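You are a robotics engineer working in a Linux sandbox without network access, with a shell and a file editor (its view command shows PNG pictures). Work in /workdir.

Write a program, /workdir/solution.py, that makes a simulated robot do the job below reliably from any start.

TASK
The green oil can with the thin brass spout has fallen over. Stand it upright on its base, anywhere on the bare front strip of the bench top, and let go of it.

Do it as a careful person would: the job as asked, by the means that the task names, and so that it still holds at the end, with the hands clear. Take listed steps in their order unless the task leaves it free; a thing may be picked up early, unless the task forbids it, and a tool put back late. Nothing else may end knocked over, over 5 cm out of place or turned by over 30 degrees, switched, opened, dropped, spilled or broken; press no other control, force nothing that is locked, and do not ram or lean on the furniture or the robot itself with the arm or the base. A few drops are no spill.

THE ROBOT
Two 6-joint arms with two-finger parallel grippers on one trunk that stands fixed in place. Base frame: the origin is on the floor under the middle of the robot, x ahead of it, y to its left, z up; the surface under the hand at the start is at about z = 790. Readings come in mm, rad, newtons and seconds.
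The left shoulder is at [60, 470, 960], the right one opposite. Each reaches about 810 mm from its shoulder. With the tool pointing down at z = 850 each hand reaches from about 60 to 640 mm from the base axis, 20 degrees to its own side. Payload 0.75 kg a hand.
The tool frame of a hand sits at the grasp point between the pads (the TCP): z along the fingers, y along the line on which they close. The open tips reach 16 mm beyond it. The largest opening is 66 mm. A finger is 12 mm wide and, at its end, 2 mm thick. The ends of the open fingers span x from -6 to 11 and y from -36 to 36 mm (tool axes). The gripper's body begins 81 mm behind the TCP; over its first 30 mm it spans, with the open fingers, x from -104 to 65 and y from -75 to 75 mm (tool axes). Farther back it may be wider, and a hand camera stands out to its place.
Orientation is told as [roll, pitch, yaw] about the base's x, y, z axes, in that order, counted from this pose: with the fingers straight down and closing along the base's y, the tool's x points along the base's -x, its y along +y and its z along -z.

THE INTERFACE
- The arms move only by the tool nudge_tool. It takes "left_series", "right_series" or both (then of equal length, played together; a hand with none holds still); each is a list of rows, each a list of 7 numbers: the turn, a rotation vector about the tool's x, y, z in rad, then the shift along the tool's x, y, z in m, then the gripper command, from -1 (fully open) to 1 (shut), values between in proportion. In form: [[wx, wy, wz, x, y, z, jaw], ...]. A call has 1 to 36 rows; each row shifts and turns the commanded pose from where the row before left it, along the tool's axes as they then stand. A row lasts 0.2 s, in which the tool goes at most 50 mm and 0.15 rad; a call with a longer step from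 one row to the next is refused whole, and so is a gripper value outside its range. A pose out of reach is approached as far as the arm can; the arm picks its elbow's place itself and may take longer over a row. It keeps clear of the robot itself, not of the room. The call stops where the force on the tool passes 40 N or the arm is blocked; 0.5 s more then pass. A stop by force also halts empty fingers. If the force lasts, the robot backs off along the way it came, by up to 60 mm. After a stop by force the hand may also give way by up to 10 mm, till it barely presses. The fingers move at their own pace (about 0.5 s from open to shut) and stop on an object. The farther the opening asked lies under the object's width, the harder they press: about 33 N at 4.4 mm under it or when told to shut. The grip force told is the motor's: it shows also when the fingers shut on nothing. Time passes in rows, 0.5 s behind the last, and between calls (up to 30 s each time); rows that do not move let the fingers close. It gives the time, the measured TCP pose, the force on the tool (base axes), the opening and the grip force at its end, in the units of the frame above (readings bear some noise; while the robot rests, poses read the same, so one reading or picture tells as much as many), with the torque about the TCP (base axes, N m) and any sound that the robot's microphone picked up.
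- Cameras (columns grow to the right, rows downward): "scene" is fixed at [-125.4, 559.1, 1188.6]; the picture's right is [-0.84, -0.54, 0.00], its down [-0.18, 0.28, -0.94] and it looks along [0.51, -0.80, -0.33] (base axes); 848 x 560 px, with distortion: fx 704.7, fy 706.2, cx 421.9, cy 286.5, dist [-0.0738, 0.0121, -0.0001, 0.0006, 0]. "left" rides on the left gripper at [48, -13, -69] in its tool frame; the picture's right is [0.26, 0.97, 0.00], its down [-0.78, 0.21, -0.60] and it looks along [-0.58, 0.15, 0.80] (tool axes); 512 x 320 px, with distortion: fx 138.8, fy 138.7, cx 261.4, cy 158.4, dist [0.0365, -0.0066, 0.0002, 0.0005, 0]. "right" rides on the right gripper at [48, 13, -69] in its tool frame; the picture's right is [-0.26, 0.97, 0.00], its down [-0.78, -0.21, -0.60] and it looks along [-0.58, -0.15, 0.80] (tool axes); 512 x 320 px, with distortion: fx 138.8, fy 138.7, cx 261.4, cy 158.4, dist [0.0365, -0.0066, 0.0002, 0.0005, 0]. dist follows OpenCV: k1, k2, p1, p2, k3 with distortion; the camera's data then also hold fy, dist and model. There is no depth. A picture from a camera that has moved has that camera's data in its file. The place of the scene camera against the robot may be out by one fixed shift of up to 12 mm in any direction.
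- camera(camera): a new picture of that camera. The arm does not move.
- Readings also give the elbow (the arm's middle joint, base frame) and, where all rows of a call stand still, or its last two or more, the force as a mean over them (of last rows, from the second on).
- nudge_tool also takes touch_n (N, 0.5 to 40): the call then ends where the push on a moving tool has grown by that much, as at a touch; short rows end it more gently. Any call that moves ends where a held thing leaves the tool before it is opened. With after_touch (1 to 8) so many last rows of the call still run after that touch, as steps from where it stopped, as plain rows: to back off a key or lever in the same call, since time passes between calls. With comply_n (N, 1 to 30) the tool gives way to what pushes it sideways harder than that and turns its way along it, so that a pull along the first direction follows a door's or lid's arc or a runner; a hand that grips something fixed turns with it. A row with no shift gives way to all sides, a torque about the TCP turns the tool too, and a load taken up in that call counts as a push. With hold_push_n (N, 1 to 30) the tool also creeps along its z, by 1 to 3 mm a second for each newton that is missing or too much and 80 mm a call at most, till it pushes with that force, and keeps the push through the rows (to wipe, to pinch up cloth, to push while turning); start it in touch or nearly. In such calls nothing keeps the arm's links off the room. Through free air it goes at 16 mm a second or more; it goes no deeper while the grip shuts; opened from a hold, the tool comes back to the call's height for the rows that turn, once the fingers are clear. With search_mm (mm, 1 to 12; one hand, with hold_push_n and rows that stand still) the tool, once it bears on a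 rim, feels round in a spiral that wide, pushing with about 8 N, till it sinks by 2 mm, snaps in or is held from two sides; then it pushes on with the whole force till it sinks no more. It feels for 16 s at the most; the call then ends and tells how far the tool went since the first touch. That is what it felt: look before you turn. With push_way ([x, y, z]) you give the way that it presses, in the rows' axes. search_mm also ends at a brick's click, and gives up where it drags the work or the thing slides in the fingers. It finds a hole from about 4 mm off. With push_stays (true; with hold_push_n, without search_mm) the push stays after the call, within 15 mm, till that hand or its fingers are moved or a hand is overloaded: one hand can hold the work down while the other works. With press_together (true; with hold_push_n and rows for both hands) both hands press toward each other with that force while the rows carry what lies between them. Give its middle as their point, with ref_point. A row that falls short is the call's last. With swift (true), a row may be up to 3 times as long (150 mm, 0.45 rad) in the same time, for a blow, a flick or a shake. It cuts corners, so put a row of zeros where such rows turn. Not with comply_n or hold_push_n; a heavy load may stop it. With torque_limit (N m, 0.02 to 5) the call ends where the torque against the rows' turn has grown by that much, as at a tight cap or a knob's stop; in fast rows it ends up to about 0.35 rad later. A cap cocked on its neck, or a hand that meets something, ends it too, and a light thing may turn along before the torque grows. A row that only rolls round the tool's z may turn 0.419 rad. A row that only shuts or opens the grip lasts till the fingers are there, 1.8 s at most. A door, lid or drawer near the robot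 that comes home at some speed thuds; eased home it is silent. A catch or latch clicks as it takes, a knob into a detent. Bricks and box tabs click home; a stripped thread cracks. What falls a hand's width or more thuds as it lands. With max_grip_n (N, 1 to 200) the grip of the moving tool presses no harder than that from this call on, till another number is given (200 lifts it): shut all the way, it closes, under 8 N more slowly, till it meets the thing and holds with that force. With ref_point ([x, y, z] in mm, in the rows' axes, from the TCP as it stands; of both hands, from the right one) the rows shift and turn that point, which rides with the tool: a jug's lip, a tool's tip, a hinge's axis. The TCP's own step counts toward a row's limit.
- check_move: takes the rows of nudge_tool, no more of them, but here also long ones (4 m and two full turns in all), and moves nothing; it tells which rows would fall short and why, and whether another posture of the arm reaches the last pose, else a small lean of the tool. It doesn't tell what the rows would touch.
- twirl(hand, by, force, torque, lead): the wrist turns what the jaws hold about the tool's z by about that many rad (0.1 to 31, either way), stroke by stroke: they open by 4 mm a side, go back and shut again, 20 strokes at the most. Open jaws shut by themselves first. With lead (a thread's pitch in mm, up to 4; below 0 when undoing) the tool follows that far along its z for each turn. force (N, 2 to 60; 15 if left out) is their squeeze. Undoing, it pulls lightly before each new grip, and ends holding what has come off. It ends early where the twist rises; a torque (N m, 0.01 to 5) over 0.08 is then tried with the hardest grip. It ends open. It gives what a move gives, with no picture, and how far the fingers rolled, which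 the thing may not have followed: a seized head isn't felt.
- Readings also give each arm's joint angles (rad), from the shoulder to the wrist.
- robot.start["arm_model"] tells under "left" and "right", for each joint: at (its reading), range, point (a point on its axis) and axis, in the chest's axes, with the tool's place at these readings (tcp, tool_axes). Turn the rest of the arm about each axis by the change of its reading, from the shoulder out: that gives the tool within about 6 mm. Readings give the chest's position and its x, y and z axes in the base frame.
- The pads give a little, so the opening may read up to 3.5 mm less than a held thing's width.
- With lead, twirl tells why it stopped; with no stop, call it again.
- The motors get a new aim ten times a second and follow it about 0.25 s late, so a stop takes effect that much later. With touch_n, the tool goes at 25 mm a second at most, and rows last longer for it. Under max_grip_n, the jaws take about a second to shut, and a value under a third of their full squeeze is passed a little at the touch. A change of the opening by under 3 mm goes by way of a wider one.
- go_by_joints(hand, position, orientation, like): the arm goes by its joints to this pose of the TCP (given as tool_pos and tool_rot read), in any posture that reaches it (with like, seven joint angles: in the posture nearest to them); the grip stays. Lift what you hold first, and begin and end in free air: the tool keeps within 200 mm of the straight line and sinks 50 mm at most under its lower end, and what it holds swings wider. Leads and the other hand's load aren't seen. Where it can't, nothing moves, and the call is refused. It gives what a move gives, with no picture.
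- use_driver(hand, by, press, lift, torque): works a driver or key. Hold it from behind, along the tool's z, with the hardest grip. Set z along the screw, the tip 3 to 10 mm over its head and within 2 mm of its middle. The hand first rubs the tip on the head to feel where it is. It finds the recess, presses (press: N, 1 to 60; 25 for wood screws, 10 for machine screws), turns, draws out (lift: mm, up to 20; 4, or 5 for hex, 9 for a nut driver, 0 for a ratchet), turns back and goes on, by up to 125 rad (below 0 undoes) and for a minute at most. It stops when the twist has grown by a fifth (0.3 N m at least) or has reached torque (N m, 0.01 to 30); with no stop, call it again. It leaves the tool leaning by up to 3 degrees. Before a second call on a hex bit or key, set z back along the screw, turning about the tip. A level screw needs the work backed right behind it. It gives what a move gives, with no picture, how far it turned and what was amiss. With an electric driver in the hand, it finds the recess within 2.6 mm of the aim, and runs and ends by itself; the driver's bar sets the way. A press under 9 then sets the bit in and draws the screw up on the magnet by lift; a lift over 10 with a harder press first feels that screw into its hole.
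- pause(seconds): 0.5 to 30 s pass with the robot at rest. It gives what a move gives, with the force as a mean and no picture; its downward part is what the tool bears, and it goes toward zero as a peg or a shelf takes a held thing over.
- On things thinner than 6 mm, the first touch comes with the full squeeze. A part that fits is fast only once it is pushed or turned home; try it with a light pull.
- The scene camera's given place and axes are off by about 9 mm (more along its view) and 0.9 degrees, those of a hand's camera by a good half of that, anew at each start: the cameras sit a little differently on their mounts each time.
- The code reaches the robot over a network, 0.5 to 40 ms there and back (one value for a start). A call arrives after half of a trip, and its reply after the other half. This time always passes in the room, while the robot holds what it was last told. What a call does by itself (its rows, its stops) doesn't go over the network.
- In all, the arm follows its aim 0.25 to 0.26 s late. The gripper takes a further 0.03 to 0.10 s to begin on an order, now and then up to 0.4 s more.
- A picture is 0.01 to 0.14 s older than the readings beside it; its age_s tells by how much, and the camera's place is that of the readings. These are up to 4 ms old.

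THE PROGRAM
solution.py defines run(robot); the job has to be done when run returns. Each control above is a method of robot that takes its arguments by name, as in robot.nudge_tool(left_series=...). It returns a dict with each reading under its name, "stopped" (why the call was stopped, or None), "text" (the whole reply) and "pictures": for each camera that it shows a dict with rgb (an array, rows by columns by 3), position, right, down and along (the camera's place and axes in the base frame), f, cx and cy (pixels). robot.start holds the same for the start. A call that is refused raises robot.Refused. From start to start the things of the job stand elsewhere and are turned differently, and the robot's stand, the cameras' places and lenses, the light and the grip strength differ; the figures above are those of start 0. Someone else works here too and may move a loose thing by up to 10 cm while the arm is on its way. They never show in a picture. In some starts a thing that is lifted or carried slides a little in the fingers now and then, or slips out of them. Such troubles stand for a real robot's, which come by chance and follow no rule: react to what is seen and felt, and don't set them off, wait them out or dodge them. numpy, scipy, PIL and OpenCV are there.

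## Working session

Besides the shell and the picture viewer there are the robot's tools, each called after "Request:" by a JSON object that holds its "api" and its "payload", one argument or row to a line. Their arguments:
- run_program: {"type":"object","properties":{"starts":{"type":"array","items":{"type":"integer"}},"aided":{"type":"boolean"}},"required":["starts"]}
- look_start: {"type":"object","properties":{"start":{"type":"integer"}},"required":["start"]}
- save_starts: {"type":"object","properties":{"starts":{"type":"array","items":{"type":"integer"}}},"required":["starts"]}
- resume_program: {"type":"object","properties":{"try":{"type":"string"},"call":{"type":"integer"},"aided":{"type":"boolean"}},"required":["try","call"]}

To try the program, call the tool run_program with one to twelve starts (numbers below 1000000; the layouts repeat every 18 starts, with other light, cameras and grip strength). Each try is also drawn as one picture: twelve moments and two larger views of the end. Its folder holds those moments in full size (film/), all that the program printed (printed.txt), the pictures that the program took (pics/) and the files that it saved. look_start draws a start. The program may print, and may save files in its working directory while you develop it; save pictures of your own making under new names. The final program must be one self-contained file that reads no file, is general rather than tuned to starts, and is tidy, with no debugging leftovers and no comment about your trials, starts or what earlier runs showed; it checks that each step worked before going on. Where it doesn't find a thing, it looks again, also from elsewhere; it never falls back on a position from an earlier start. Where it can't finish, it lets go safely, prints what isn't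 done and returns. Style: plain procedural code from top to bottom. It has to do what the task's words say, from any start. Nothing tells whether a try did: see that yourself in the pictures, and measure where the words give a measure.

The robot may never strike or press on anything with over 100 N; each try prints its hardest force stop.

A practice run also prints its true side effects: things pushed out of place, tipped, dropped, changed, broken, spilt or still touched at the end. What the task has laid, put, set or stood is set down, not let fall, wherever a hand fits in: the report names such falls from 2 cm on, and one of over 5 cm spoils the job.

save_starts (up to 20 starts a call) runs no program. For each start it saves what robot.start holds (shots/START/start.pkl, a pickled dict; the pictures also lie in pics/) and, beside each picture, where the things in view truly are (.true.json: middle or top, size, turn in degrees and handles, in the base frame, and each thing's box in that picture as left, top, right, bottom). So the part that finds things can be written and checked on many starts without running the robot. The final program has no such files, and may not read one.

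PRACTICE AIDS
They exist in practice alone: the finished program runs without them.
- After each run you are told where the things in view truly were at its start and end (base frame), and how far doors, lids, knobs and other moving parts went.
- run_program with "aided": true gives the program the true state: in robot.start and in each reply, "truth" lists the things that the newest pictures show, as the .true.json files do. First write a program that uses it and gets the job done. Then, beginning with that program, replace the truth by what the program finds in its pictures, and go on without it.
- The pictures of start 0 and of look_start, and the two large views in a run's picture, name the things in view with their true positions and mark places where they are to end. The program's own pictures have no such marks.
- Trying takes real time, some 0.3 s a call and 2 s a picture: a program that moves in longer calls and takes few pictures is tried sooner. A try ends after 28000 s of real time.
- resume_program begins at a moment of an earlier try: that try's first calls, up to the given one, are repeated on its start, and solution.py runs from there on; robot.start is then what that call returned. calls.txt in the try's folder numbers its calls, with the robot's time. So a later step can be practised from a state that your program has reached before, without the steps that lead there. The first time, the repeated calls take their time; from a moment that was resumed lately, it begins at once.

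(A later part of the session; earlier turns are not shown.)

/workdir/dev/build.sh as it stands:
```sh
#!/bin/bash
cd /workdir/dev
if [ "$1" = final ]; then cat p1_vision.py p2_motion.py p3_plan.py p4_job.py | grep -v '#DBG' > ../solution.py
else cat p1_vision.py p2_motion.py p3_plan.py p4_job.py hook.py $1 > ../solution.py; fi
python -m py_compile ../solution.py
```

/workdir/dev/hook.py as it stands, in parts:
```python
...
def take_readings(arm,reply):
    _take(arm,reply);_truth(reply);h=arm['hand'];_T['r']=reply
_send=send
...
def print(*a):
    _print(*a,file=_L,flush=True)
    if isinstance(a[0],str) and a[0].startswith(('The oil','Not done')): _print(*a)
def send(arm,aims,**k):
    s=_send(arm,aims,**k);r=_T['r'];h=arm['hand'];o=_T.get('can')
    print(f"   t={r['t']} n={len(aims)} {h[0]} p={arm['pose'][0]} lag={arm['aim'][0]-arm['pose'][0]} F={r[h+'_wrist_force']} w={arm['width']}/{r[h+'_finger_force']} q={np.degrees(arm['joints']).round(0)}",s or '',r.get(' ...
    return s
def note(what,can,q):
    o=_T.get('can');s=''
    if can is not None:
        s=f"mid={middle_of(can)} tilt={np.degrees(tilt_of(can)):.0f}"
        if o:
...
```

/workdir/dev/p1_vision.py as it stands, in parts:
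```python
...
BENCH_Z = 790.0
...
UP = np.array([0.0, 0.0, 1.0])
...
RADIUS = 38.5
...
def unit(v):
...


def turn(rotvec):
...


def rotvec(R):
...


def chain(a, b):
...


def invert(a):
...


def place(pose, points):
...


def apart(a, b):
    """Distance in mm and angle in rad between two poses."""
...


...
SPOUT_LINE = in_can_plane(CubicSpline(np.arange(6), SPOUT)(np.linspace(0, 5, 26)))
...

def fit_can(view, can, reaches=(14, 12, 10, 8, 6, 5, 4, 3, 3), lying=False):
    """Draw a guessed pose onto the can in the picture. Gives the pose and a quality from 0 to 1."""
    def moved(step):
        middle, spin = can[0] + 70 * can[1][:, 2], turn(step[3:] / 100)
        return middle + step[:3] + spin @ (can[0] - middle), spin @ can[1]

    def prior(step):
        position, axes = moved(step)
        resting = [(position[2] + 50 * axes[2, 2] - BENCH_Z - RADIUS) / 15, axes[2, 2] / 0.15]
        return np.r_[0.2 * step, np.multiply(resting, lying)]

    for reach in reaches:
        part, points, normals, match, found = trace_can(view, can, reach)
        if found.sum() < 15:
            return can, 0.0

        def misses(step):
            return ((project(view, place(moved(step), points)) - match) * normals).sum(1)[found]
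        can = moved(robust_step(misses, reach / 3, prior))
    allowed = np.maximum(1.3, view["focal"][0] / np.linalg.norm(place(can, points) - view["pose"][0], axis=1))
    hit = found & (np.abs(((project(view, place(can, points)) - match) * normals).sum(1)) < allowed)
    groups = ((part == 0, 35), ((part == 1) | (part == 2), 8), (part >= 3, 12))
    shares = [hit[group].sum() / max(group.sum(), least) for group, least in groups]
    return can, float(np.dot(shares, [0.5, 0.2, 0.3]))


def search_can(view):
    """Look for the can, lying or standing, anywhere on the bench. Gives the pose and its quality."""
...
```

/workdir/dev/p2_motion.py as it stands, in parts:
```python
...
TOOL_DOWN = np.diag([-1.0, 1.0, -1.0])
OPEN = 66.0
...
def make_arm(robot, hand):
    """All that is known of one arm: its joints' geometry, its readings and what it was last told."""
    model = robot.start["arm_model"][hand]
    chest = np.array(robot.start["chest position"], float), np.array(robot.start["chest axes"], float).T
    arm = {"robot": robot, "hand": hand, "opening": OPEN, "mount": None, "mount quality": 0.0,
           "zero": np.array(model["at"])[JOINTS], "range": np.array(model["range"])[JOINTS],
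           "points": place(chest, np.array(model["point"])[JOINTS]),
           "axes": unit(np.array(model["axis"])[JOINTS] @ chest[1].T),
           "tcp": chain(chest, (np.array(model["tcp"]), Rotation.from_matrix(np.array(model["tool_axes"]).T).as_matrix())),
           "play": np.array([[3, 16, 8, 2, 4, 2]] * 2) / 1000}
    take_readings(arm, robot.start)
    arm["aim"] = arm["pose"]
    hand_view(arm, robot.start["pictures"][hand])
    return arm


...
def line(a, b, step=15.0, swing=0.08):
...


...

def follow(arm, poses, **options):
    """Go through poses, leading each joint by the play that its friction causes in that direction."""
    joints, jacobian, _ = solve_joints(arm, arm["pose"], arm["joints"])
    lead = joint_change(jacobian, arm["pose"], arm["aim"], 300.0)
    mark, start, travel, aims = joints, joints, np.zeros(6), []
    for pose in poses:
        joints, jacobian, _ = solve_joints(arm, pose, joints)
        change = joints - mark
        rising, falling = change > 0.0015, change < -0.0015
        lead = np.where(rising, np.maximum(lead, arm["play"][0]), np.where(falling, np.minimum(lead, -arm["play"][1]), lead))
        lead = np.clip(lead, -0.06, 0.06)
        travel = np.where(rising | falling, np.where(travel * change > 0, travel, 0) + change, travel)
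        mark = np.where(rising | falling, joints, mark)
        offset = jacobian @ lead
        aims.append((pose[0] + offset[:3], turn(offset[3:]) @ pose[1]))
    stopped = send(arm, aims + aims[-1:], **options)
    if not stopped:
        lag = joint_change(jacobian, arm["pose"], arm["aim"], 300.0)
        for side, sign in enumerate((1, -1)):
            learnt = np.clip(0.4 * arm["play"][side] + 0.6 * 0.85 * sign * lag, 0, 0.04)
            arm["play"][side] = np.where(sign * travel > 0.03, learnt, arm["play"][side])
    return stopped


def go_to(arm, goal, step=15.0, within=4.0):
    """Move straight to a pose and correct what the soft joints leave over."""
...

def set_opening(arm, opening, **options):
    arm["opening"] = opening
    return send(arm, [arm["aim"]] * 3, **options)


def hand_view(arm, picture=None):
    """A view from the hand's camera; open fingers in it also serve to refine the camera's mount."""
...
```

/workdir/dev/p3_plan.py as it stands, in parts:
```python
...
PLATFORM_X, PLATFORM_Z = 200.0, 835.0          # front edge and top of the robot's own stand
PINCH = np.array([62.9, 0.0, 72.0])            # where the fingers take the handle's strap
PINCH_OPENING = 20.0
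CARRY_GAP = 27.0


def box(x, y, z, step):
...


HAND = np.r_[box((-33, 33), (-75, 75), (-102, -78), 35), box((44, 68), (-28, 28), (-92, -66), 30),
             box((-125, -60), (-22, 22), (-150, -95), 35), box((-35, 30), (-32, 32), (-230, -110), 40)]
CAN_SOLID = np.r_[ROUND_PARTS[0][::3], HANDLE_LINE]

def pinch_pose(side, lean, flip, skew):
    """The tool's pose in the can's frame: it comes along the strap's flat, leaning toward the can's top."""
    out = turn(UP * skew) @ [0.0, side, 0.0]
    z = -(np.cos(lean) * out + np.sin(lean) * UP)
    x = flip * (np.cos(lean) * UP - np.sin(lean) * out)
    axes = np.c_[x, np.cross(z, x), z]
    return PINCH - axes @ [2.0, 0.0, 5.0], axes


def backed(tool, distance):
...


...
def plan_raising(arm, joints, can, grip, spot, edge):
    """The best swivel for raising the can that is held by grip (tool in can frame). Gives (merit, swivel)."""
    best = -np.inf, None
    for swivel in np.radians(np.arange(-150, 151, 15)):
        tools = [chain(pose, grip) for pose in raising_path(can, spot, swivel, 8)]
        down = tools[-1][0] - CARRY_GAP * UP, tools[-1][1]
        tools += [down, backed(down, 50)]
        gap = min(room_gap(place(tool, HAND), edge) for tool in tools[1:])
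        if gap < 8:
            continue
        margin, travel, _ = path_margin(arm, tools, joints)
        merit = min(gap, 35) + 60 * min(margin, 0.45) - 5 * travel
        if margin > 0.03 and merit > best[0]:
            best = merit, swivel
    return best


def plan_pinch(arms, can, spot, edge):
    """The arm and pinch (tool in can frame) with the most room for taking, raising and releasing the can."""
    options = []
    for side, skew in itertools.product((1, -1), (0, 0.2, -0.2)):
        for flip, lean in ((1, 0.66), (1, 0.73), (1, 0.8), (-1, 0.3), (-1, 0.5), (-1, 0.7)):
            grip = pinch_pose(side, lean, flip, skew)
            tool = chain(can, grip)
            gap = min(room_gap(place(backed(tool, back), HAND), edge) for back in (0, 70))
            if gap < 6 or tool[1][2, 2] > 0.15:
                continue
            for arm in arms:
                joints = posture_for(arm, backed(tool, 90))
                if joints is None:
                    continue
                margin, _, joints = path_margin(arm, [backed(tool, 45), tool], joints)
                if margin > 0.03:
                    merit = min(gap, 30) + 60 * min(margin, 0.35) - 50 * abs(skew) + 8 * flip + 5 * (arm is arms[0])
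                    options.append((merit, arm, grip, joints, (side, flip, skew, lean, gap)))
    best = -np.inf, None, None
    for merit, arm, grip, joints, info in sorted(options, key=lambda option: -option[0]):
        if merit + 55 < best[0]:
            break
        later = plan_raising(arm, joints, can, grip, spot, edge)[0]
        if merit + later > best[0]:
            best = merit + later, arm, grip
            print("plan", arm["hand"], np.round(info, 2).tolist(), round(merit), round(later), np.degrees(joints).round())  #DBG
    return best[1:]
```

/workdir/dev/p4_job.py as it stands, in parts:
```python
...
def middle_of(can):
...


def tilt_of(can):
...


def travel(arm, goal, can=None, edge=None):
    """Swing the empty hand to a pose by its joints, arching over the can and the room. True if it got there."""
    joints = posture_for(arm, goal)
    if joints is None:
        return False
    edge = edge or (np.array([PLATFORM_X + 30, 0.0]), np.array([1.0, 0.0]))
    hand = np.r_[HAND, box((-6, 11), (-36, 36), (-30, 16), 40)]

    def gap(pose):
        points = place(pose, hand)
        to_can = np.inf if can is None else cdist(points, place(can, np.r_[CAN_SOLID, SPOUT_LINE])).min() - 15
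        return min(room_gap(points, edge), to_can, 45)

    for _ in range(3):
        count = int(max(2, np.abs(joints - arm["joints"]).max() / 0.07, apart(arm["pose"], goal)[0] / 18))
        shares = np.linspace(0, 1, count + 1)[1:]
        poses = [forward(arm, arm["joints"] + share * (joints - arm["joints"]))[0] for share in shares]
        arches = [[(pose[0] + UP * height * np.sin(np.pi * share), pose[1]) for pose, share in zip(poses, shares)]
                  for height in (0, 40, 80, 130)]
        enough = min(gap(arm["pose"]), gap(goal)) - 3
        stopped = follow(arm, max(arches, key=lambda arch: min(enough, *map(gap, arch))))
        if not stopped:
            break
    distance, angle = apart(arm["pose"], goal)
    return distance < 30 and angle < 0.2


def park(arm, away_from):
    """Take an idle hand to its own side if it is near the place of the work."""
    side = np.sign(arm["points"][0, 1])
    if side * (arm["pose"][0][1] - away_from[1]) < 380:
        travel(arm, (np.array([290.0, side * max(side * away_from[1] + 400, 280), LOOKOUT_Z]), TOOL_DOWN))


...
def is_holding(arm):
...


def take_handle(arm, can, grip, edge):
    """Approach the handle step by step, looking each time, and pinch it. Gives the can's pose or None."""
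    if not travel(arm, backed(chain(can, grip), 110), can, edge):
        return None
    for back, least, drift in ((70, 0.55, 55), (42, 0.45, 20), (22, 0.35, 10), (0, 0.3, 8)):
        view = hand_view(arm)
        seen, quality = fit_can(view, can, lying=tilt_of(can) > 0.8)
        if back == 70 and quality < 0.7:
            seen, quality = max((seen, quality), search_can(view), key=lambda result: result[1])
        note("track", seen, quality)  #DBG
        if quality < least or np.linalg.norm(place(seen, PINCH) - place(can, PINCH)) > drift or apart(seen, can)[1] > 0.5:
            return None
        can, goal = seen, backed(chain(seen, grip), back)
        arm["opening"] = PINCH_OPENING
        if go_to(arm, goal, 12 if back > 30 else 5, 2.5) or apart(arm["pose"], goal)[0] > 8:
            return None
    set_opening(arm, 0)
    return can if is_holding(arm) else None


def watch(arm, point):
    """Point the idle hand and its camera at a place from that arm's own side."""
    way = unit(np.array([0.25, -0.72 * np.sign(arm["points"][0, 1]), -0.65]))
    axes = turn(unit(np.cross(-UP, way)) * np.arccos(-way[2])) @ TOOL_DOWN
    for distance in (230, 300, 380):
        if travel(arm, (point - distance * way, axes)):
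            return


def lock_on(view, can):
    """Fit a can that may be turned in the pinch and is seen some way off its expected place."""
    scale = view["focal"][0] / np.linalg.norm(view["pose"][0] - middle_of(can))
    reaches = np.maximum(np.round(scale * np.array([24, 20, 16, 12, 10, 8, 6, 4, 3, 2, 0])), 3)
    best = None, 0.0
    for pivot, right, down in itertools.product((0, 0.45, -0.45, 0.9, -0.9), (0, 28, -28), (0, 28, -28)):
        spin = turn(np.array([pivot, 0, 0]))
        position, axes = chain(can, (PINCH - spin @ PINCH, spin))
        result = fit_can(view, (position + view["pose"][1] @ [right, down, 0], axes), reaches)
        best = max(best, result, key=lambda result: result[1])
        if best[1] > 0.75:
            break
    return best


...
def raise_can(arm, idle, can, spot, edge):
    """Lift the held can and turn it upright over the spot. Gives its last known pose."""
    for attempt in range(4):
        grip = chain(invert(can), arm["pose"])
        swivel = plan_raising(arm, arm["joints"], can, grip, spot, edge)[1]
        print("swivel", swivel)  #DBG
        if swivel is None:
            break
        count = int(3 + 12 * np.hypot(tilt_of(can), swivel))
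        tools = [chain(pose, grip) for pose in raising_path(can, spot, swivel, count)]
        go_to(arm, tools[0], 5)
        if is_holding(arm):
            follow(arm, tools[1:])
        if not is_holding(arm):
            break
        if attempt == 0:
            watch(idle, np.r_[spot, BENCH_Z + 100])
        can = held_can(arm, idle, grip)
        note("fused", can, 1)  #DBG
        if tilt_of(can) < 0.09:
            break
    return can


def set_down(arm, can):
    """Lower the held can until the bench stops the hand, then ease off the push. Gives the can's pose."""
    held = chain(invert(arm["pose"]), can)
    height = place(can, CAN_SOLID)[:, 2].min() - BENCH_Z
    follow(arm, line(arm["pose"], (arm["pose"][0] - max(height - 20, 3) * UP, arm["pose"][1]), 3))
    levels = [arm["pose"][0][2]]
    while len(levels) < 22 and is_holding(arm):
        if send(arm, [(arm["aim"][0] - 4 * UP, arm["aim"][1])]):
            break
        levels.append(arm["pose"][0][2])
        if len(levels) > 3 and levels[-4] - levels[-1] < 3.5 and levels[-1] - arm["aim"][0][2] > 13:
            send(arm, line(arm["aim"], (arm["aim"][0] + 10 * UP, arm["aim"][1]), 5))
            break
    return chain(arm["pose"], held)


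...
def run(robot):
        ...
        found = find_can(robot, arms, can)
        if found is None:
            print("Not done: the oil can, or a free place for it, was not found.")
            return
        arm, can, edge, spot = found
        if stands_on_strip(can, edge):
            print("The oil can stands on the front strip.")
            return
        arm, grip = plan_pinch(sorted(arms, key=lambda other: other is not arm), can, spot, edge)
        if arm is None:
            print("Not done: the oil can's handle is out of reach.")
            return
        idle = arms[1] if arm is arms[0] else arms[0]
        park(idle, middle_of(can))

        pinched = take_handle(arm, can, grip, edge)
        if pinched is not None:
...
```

```bash
cd /workdir/dev; python - <<'E'
s=open('p2_motion.py').read()
a=s.index('def send(');b=s.index('def follow(')
s=s[:a]+'''def send(arm, aims):
    """Play commanded poses as rows. Gives why the call was stopped or fell short, or None."""
    def play(rows, **options):
        reply = arm["robot"].nudge_tool(**{arm["hand"] + "_series": rows}, **options)
        take_readings(arm, reply)
        return reply

    jaw = float(1 - 2 * arm["opening"] / OPEN)
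    rows, start = [], arm["pose"]
    for goal in aims:
        for pose in line(arm["aim"], goal, 45.0, 0.14):
            shift, spin = chain(invert(arm["aim"]), pose)
            rows.append([*map(float, rotvec(spin)), *map(float, shift / 1000), jaw])
            arm["aim"] = pose
    for first in range(0, len(rows), 36):
        reply = play(rows[first:first + 36])
        short = any(key.startswith(arm["hand"] + " hand") for key in reply) or apart(arm["aim"], arm["pose"])[0] > 50
        if short and not reply["stopped"]:
            print([(k, reply[k]) for k in reply if " hand" in k])  #DBG
            # A step back that ends at the faintest touch makes the commanded pose the measured one again.
            back = unit(chain(invert(arm["pose"]), start)[0]) * 0.004
            play([[0.0, 0.0, 0.0, *map(float, back), jaw]] * 4, touch_n=0.5)
        if short or reply["stopped"]:
            arm["aim"] = arm["pose"]
            return reply["stopped"] or "fell short"
    return None


'''+s[b:]
s=s.replace("def follow(arm, poses, **options):","def follow(arm, poses):").replace("aims + aims[-1:], **options)","aims + aims[-1:])")
s=s.replace("def set_opening(arm, opening, **options):","def set_opening(arm, opening):").replace('''return send(arm, [arm["aim"]] * 3, **options)''','''send(arm, [arm["aim"]] * 3)''')
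open('p2_motion.py','w').write(s)

s=open('p1_vision.py').read()
s=s.replace('''lying=False):
    """Draw a guessed pose onto the can in the picture. Gives the pose and a quality from 0 to 1."""
''','''lying=False, turning=True):
    """Draw a guessed pose onto the can in the picture. Gives the pose and a quality from 0 to 1."""
    guess = can

''')
s=s.replace('''        return np.r_[0.2 * step, np.multiply(resting, lying)]''','''        return np.r_[0.2 * step, np.multiply(resting, lying), rotvec(axes @ guess[1].T) * (0 if turning else 1000)]''')
open('p1_vision.py','w').write(s)

s=open('p3_plan.py').read()
s=s.replace("PINCH - axes @ [2.0, 0.0, 5.0]","PINCH - axes @ [2.0, 0.0, 0.0]")
s=s.replace("CARRY_GAP = 27.0\n","CARRY_GAP = 27.0\nSTANDOFF = 105.0\n")
s=s.replace("backed(tool, 90))","backed(tool, STANDOFF))").replace("tool[1][2, 2] > 0.15","tool[1][2, 2] > -0.5")
s=s.replace("((1, 0.66), (1, 0.73), (1, 0.8), (-1, 0.3), (-1, 0.5), (-1, 0.7))","((1, 0.59), (1, 0.66), (1, 0.73), (1, 0.8), (-1, 0.3), (-1, 0.42), (-1, 0.55))")
s=s.replace("tools += [down, backed(down, 50)]","tools += [down, backed(down, 80)]")
s=s.replace('''        merit = min(gap, 35) + 60 * min(margin, 0.45) - 5 * travel
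''','''        crossing = max(down[1][1, 2] * arm["side"], 0)
        merit = min(gap, 30) + 60 * min(margin, 0.4) - 5 * travel - 25 * crossing
''')
s+='''

def rolling_path(can, edge):
    """Fingertip poses that push an upward handle over to the side on which the spout has more room."""
    axis = unit(can[1][:, 2] * [1, 1, 0])
    centre = place(can, np.array([0.0, 0.0, 62.0]))
    axes = np.c_[axis, np.cross(-UP, axis), -UP]
    best = -np.inf, None
    for way in (np.cross(UP, axis), np.cross(axis, UP)):
        rise = np.arctan2(can[1][2, 0], can[1][:, 0] @ way)
        room, points = 25.0, []
        for rolled in np.linspace(0, rise - 0.28, 16):
            moved = centre + RADIUS * rolled * way
            spout = moved + (place(can, SPOUT_LINE) - centre) @ turn(np.cross(UP, way) * rolled).T
            beyond = np.maximum((edge[0] - spout[:, :2]) @ edge[1], spout[:, 2] - BENCH_Z)
            room = min(room, beyond.min(), np.maximum(spout[:, 0] - PLATFORM_X, spout[:, 2] - PLATFORM_Z).min() + 15)
            c, s = np.cos(rise - rolled), np.sin(rise - rolled)
            points.append(moved + (PINCH[0] * c - 7 * s - 9.5) * way + (PINCH[0] * s + 7 * c) * UP)
        if room - 15 * rise > best[0]:
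            best = room - 15 * rise, [(point, axes) for point in [points[0] - 14 * way] + points]
    return best[1]
'''
open('p3_plan.py','w').write(s)

s=open('p2_motion.py').read()
s=s.replace('''"hand": hand, "opening"''','''"hand": hand, "side": 1 if hand == "left" else -1,
           "opening"''');open('p2_motion.py','w').write(s)

s=open('p4_job.py').read()
s=s.replace('''    side = np.sign(arm["points"][0, 1])
''','''    side = arm["side"]
''')
s=s.replace("backed(chain(can, grip), 110)","backed(chain(can, grip), STANDOFF)")
s=s.replace('''lying=tilt_of(can) > 0.8)
''','''lying=tilt_of(can) > 0.8, turning=back > 30)
''')
s=s.replace('''def take_handle(''','''def roll_over(arm, can, edge):
    """Roll a can whose handle points up until the handle is at its side, with the shut fingertips."""
    start = rolling_path(can, edge)[0]
    if not travel(arm, backed(start, 90), can, edge):
        return
    seen, quality = search_can(hand_view(arm))
    note("roll", seen, quality)  #DBG
    if quality < 0.6 or apart(seen, can)[0] > 55 or apart(seen, can)[1] > 0.5:
        return
    path = rolling_path(seen, (edge[0] + (middle_of(seen) - middle_of(can))[:2], edge[1]))
    arm["opening"] = 2.0
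    if not go_to(arm, backed(path[0], 45)) and not go_to(arm, path[0], 6):
        follow(arm, line(path[0], path[1], 5) + path[2:])
    go_to(arm, backed(arm["pose"], 90), 10, 15)
    set_opening(arm, OPEN)


def take_handle(''')
a=s.index('def watch(');b=s.index('def lock_on(')
s=s[:a]+'''def watch(idle, arm, point):
    """Point the idle hand's camera at a place from that arm's own side, keeping off the working hand."""
    way = unit(np.array([0.25, -0.72 * idle["side"], -0.65]))
    axes = turn(unit(np.cross(-UP, way)) * np.arccos(-way[2])) @ TOOL_DOWN
    working = np.r_[place(arm["pose"], HAND), place(backed(arm["pose"], 100), HAND)]
    for distance in (220, 270, 320, 380):
        goal = point - distance * way, axes
        if cdist(place(goal, np.r_[HAND, FINGERS]), working).min() > 90 and travel(idle, goal):
            return


'''+s[b:]
s=s.replace("watch(idle, np.r_","watch(idle, arm, np.r_")
s=s.replace('''    hand = np.r_[HAND, box((-6, 11), (-36, 36), (-30, 16), 40)]
''','').replace("points = place(pose, hand)","points = place(pose, np.r_[HAND, FINGERS])")
s=s.replace("if best[1] > 0.75:","if best[1] > 0.7:")
a=s.index('    levels = [arm');b=s.index('    return chain(arm["pose"], held)')
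s=s[:a]+'''    free_lag = 9.0
    for _ in range(22):
        before = arm["pose"][0][2]
        if not is_holding(arm) or send(arm, [(arm["aim"][0] - 4 * UP, arm["aim"][1])]):
            break
        lag = arm["pose"][0][2] - arm["aim"][0][2]
        if before - arm["pose"][0][2] > 3:
            free_lag = lag
        elif lag > free_lag + 8:
            send(arm, line(arm["aim"], (arm["aim"][0] + 7 * UP, arm["aim"][1]), 4))
            break
'''+s[b:]
s=s.replace('''        arm, grip = plan_pinch(''','''        if can[1][2, 0] > 0.58:
            roll_over(arm, can, edge)
            continue
        arm, grip = plan_pinch(''')
open('p4_job.py','w').write(s)
s=open('p3_plan.py').read()
s=s.replace("CAN_SOLID =","FINGERS = box((-6, 11), (-36, 36), (-30, 16), 40)\nCAN_SOLID =");open('p3_plan.py','w').write(s)
s=open('hook.py').read()
s=s.replace("def send(arm,aims,**k):\n    s=_send(arm,aims,**k)","def send(arm,aims):\n    s=_send(arm,aims)")
open('hook.py','w').write(s)
E
./build.sh; grep -c 'def send' ../solution.py
```

```text
2
```

Request:
{"api": "run_program", "payload": {
  "starts": [7,13],
  "aided": true
}}

```text
start 7: the program ran to its end; ended at 167 s after 91 calls; force stops 0; side effects: none; picture: runs/011_start7/film.png
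truly, at the start (base frame, mm): oil can middle [339.0, 176.0, 799.0], turned -86.0 degrees; assembly bench front strip top [410.0, -130.0, 790.0], turned -90.0 degrees; marker pen middle [410.0, -50.0, 799.0], turned -89.0 degrees; cap feed button middle [590.0, -195.0, 840.0], slid to -0.0 (shut 0.0, open 4.0); spring feed button middle [590.0, -247.0, 840.0], slid to -0.0 (shut 0.0, open 4.0); test button middle [590.0, -299.0, 840.0], slid to -0.0 (shut 0.0, open 4.0); belt switch middle [653.0, -195.0, 849.0], turned to 0.0 degrees (shut -50.0, open 50.0); air valve middle [653.0, -259.0, 849.0], turned to 90.0 degrees (shut 0.0, open 90.0); main switch middle [653.0, -323.0, 849.0], turned to 90.0 degrees (shut 0.0, open 90.0)
truly, at the end (base frame, mm): oil can middle [343.0, 153.0, 823.0], turned -82.0 degrees; assembly bench front strip top [410.0, -130.0, 790.0], turned -90.0 degrees; marker pen middle [410.0, -50.0, 799.0], turned -89.0 degrees; test button middle [590.0, -299.0, 840.0], slid to -0.0 (shut 0.0, open 4.0); spring feed button middle [590.0, -247.0, 840.0], slid to -0.0 (shut 0.0, open 4.0); reset button middle [590.0, -351.0, 840.0], slid to -0.0 (shut 0.0, open 4.0); cap feed button middle [590.0, -195.0, 840.0], slid to -0.0 (shut 0.0, open 4.0); air valve middle [653.0, -259.0, 849.0], turned to 90.0 degrees (shut 0.0, open 90.0); main switch middle [653.0, -323.0, 849.0], turned to 90.0 degrees (shut 0.0, open 90.0); emergency stop middle [648.0, -403.0, 862.0], slid to 0.0 (shut 0.0, open 8.0); belt switch middle [653.0, -195.0, 849.0], turned to 0.0 degrees (shut -50.0, open 50.0)
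truly, parts that move: cap feed button slides from 0 (shut) to 4 (open) mm: -0 at the start, -0 to -0 on the way, -0 at the end; spring feed button slides from 0 (shut) to 4 (open) mm: -0 at the start, -0 to -0 on the way, -0 at the end; test button slides from 0 (shut) to 4 (open) mm: -0 at the start, -0 to -0 on the way, -0 at the end; belt switch turns from -50 (shut) to 50 (open) degrees: 0 at the start, 0 to 0 on the way, 0 at the end; air valve turns from 0 (shut) to 90 (open) degrees: 90 at the start, 90 to 90 on the way, 90 at the end; main switch turns from 0 (shut) to 90 (open) degrees: 90 at the start, 90 to 90 on the way, 90 at the end; reset button slides from 0 (shut) to 4 (open) mm: -0 at the start, -0 to -0 on the way, -0 at the end; emergency stop slides from 0 (shut) to 8 (open) mm: 0 at the start, 0 to 0 on the way, 0 at the end
Not done: the oil can was not seen standing on the front strip.

start 13: the program ran to its end; ended at 58 s after 39 calls; force stops 0; side effects: none; picture: runs/011_start13/film.png
truly, at the start (base frame, mm): oil can middle [347.0, 136.0, 832.0], turned -95.0 degrees; assembly bench front strip top [410.0, -130.0, 790.0], turned -90.0 degrees; marker pen middle [429.0, -106.0, 799.0], turned -95.0 degrees; cap feed button middle [590.0, -195.0, 840.0], slid to -0.0 (shut 0.0, open 4.0); spring feed button middle [590.0, -247.0, 840.0], slid to -0.0 (shut 0.0, open 4.0); test button middle [590.0, -299.0, 840.0], slid to -0.0 (shut 0.0, open 4.0); belt switch middle [653.0, -195.0, 849.0], turned to 0.0 degrees (shut -50.0, open 50.0)
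truly, at the end (base frame, mm): oil can middle [411.0, 75.0, 883.0], turned 87.0 degrees; assembly bench front strip top [410.0, -130.0, 790.0], turned -90.0 degrees; marker pen middle [429.0, -106.0, 799.0], turned -95.0 degrees; cap feed button middle [590.0, -195.0, 840.0], slid to -0.0 (shut 0.0, open 4.0); spring feed button middle [590.0, -247.0, 840.0], slid to -0.0 (shut 0.0, open 4.0); belt switch middle [653.0, -195.0, 849.0], turned to 0.0 degrees (shut -50.0, open 50.0); test button middle [590.0, -299.0, 840.0], slid to -0.0 (shut 0.0, open 4.0); fallen cylinder cap middle [717.0, 238.0, 795.0], turned -70.0 degrees; reset button middle [590.0, -351.0, 840.0], slid to -0.0 (shut 0.0, open 4.0); main switch middle [653.0, -323.0, 849.0], turned to 90.0 degrees (shut 0.0, open 90.0)
truly, parts that move: cap feed button slides from 0 (shut) to 4 (open) mm: -0 at the start, -0 to -0 on the way, -0 at the end; spring feed button slides from 0 (shut) to 4 (open) mm: -0 at the start, -0 to -0 on the way, -0 at the end; test button slides from 0 (shut) to 4 (open) mm: -0 at the start, -0 to -0 on the way, -0 at the end; belt switch turns from -50 (shut) to 50 (open) degrees: 0 at the start, 0 to 0 on the way, 0 at the end; reset button slides from 0 (shut) to 4 (open) mm: -0 at the start, -0 to -0 on the way, -0 at the end; air valve turns from 0 (shut) to 90 (open) degrees: 90 at the start, 90 to 90 on the way, 90 at the end; main switch turns from 0 (shut) to 90 (open) degrees: 90 at the start, 90 to 90 on the way, 90 at the end; emergency stop slides from 0 (shut) to 8 (open) mm: 0 at the start, 0 to 0 on the way, 0 at the end
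The oil can stands on the front strip.
```

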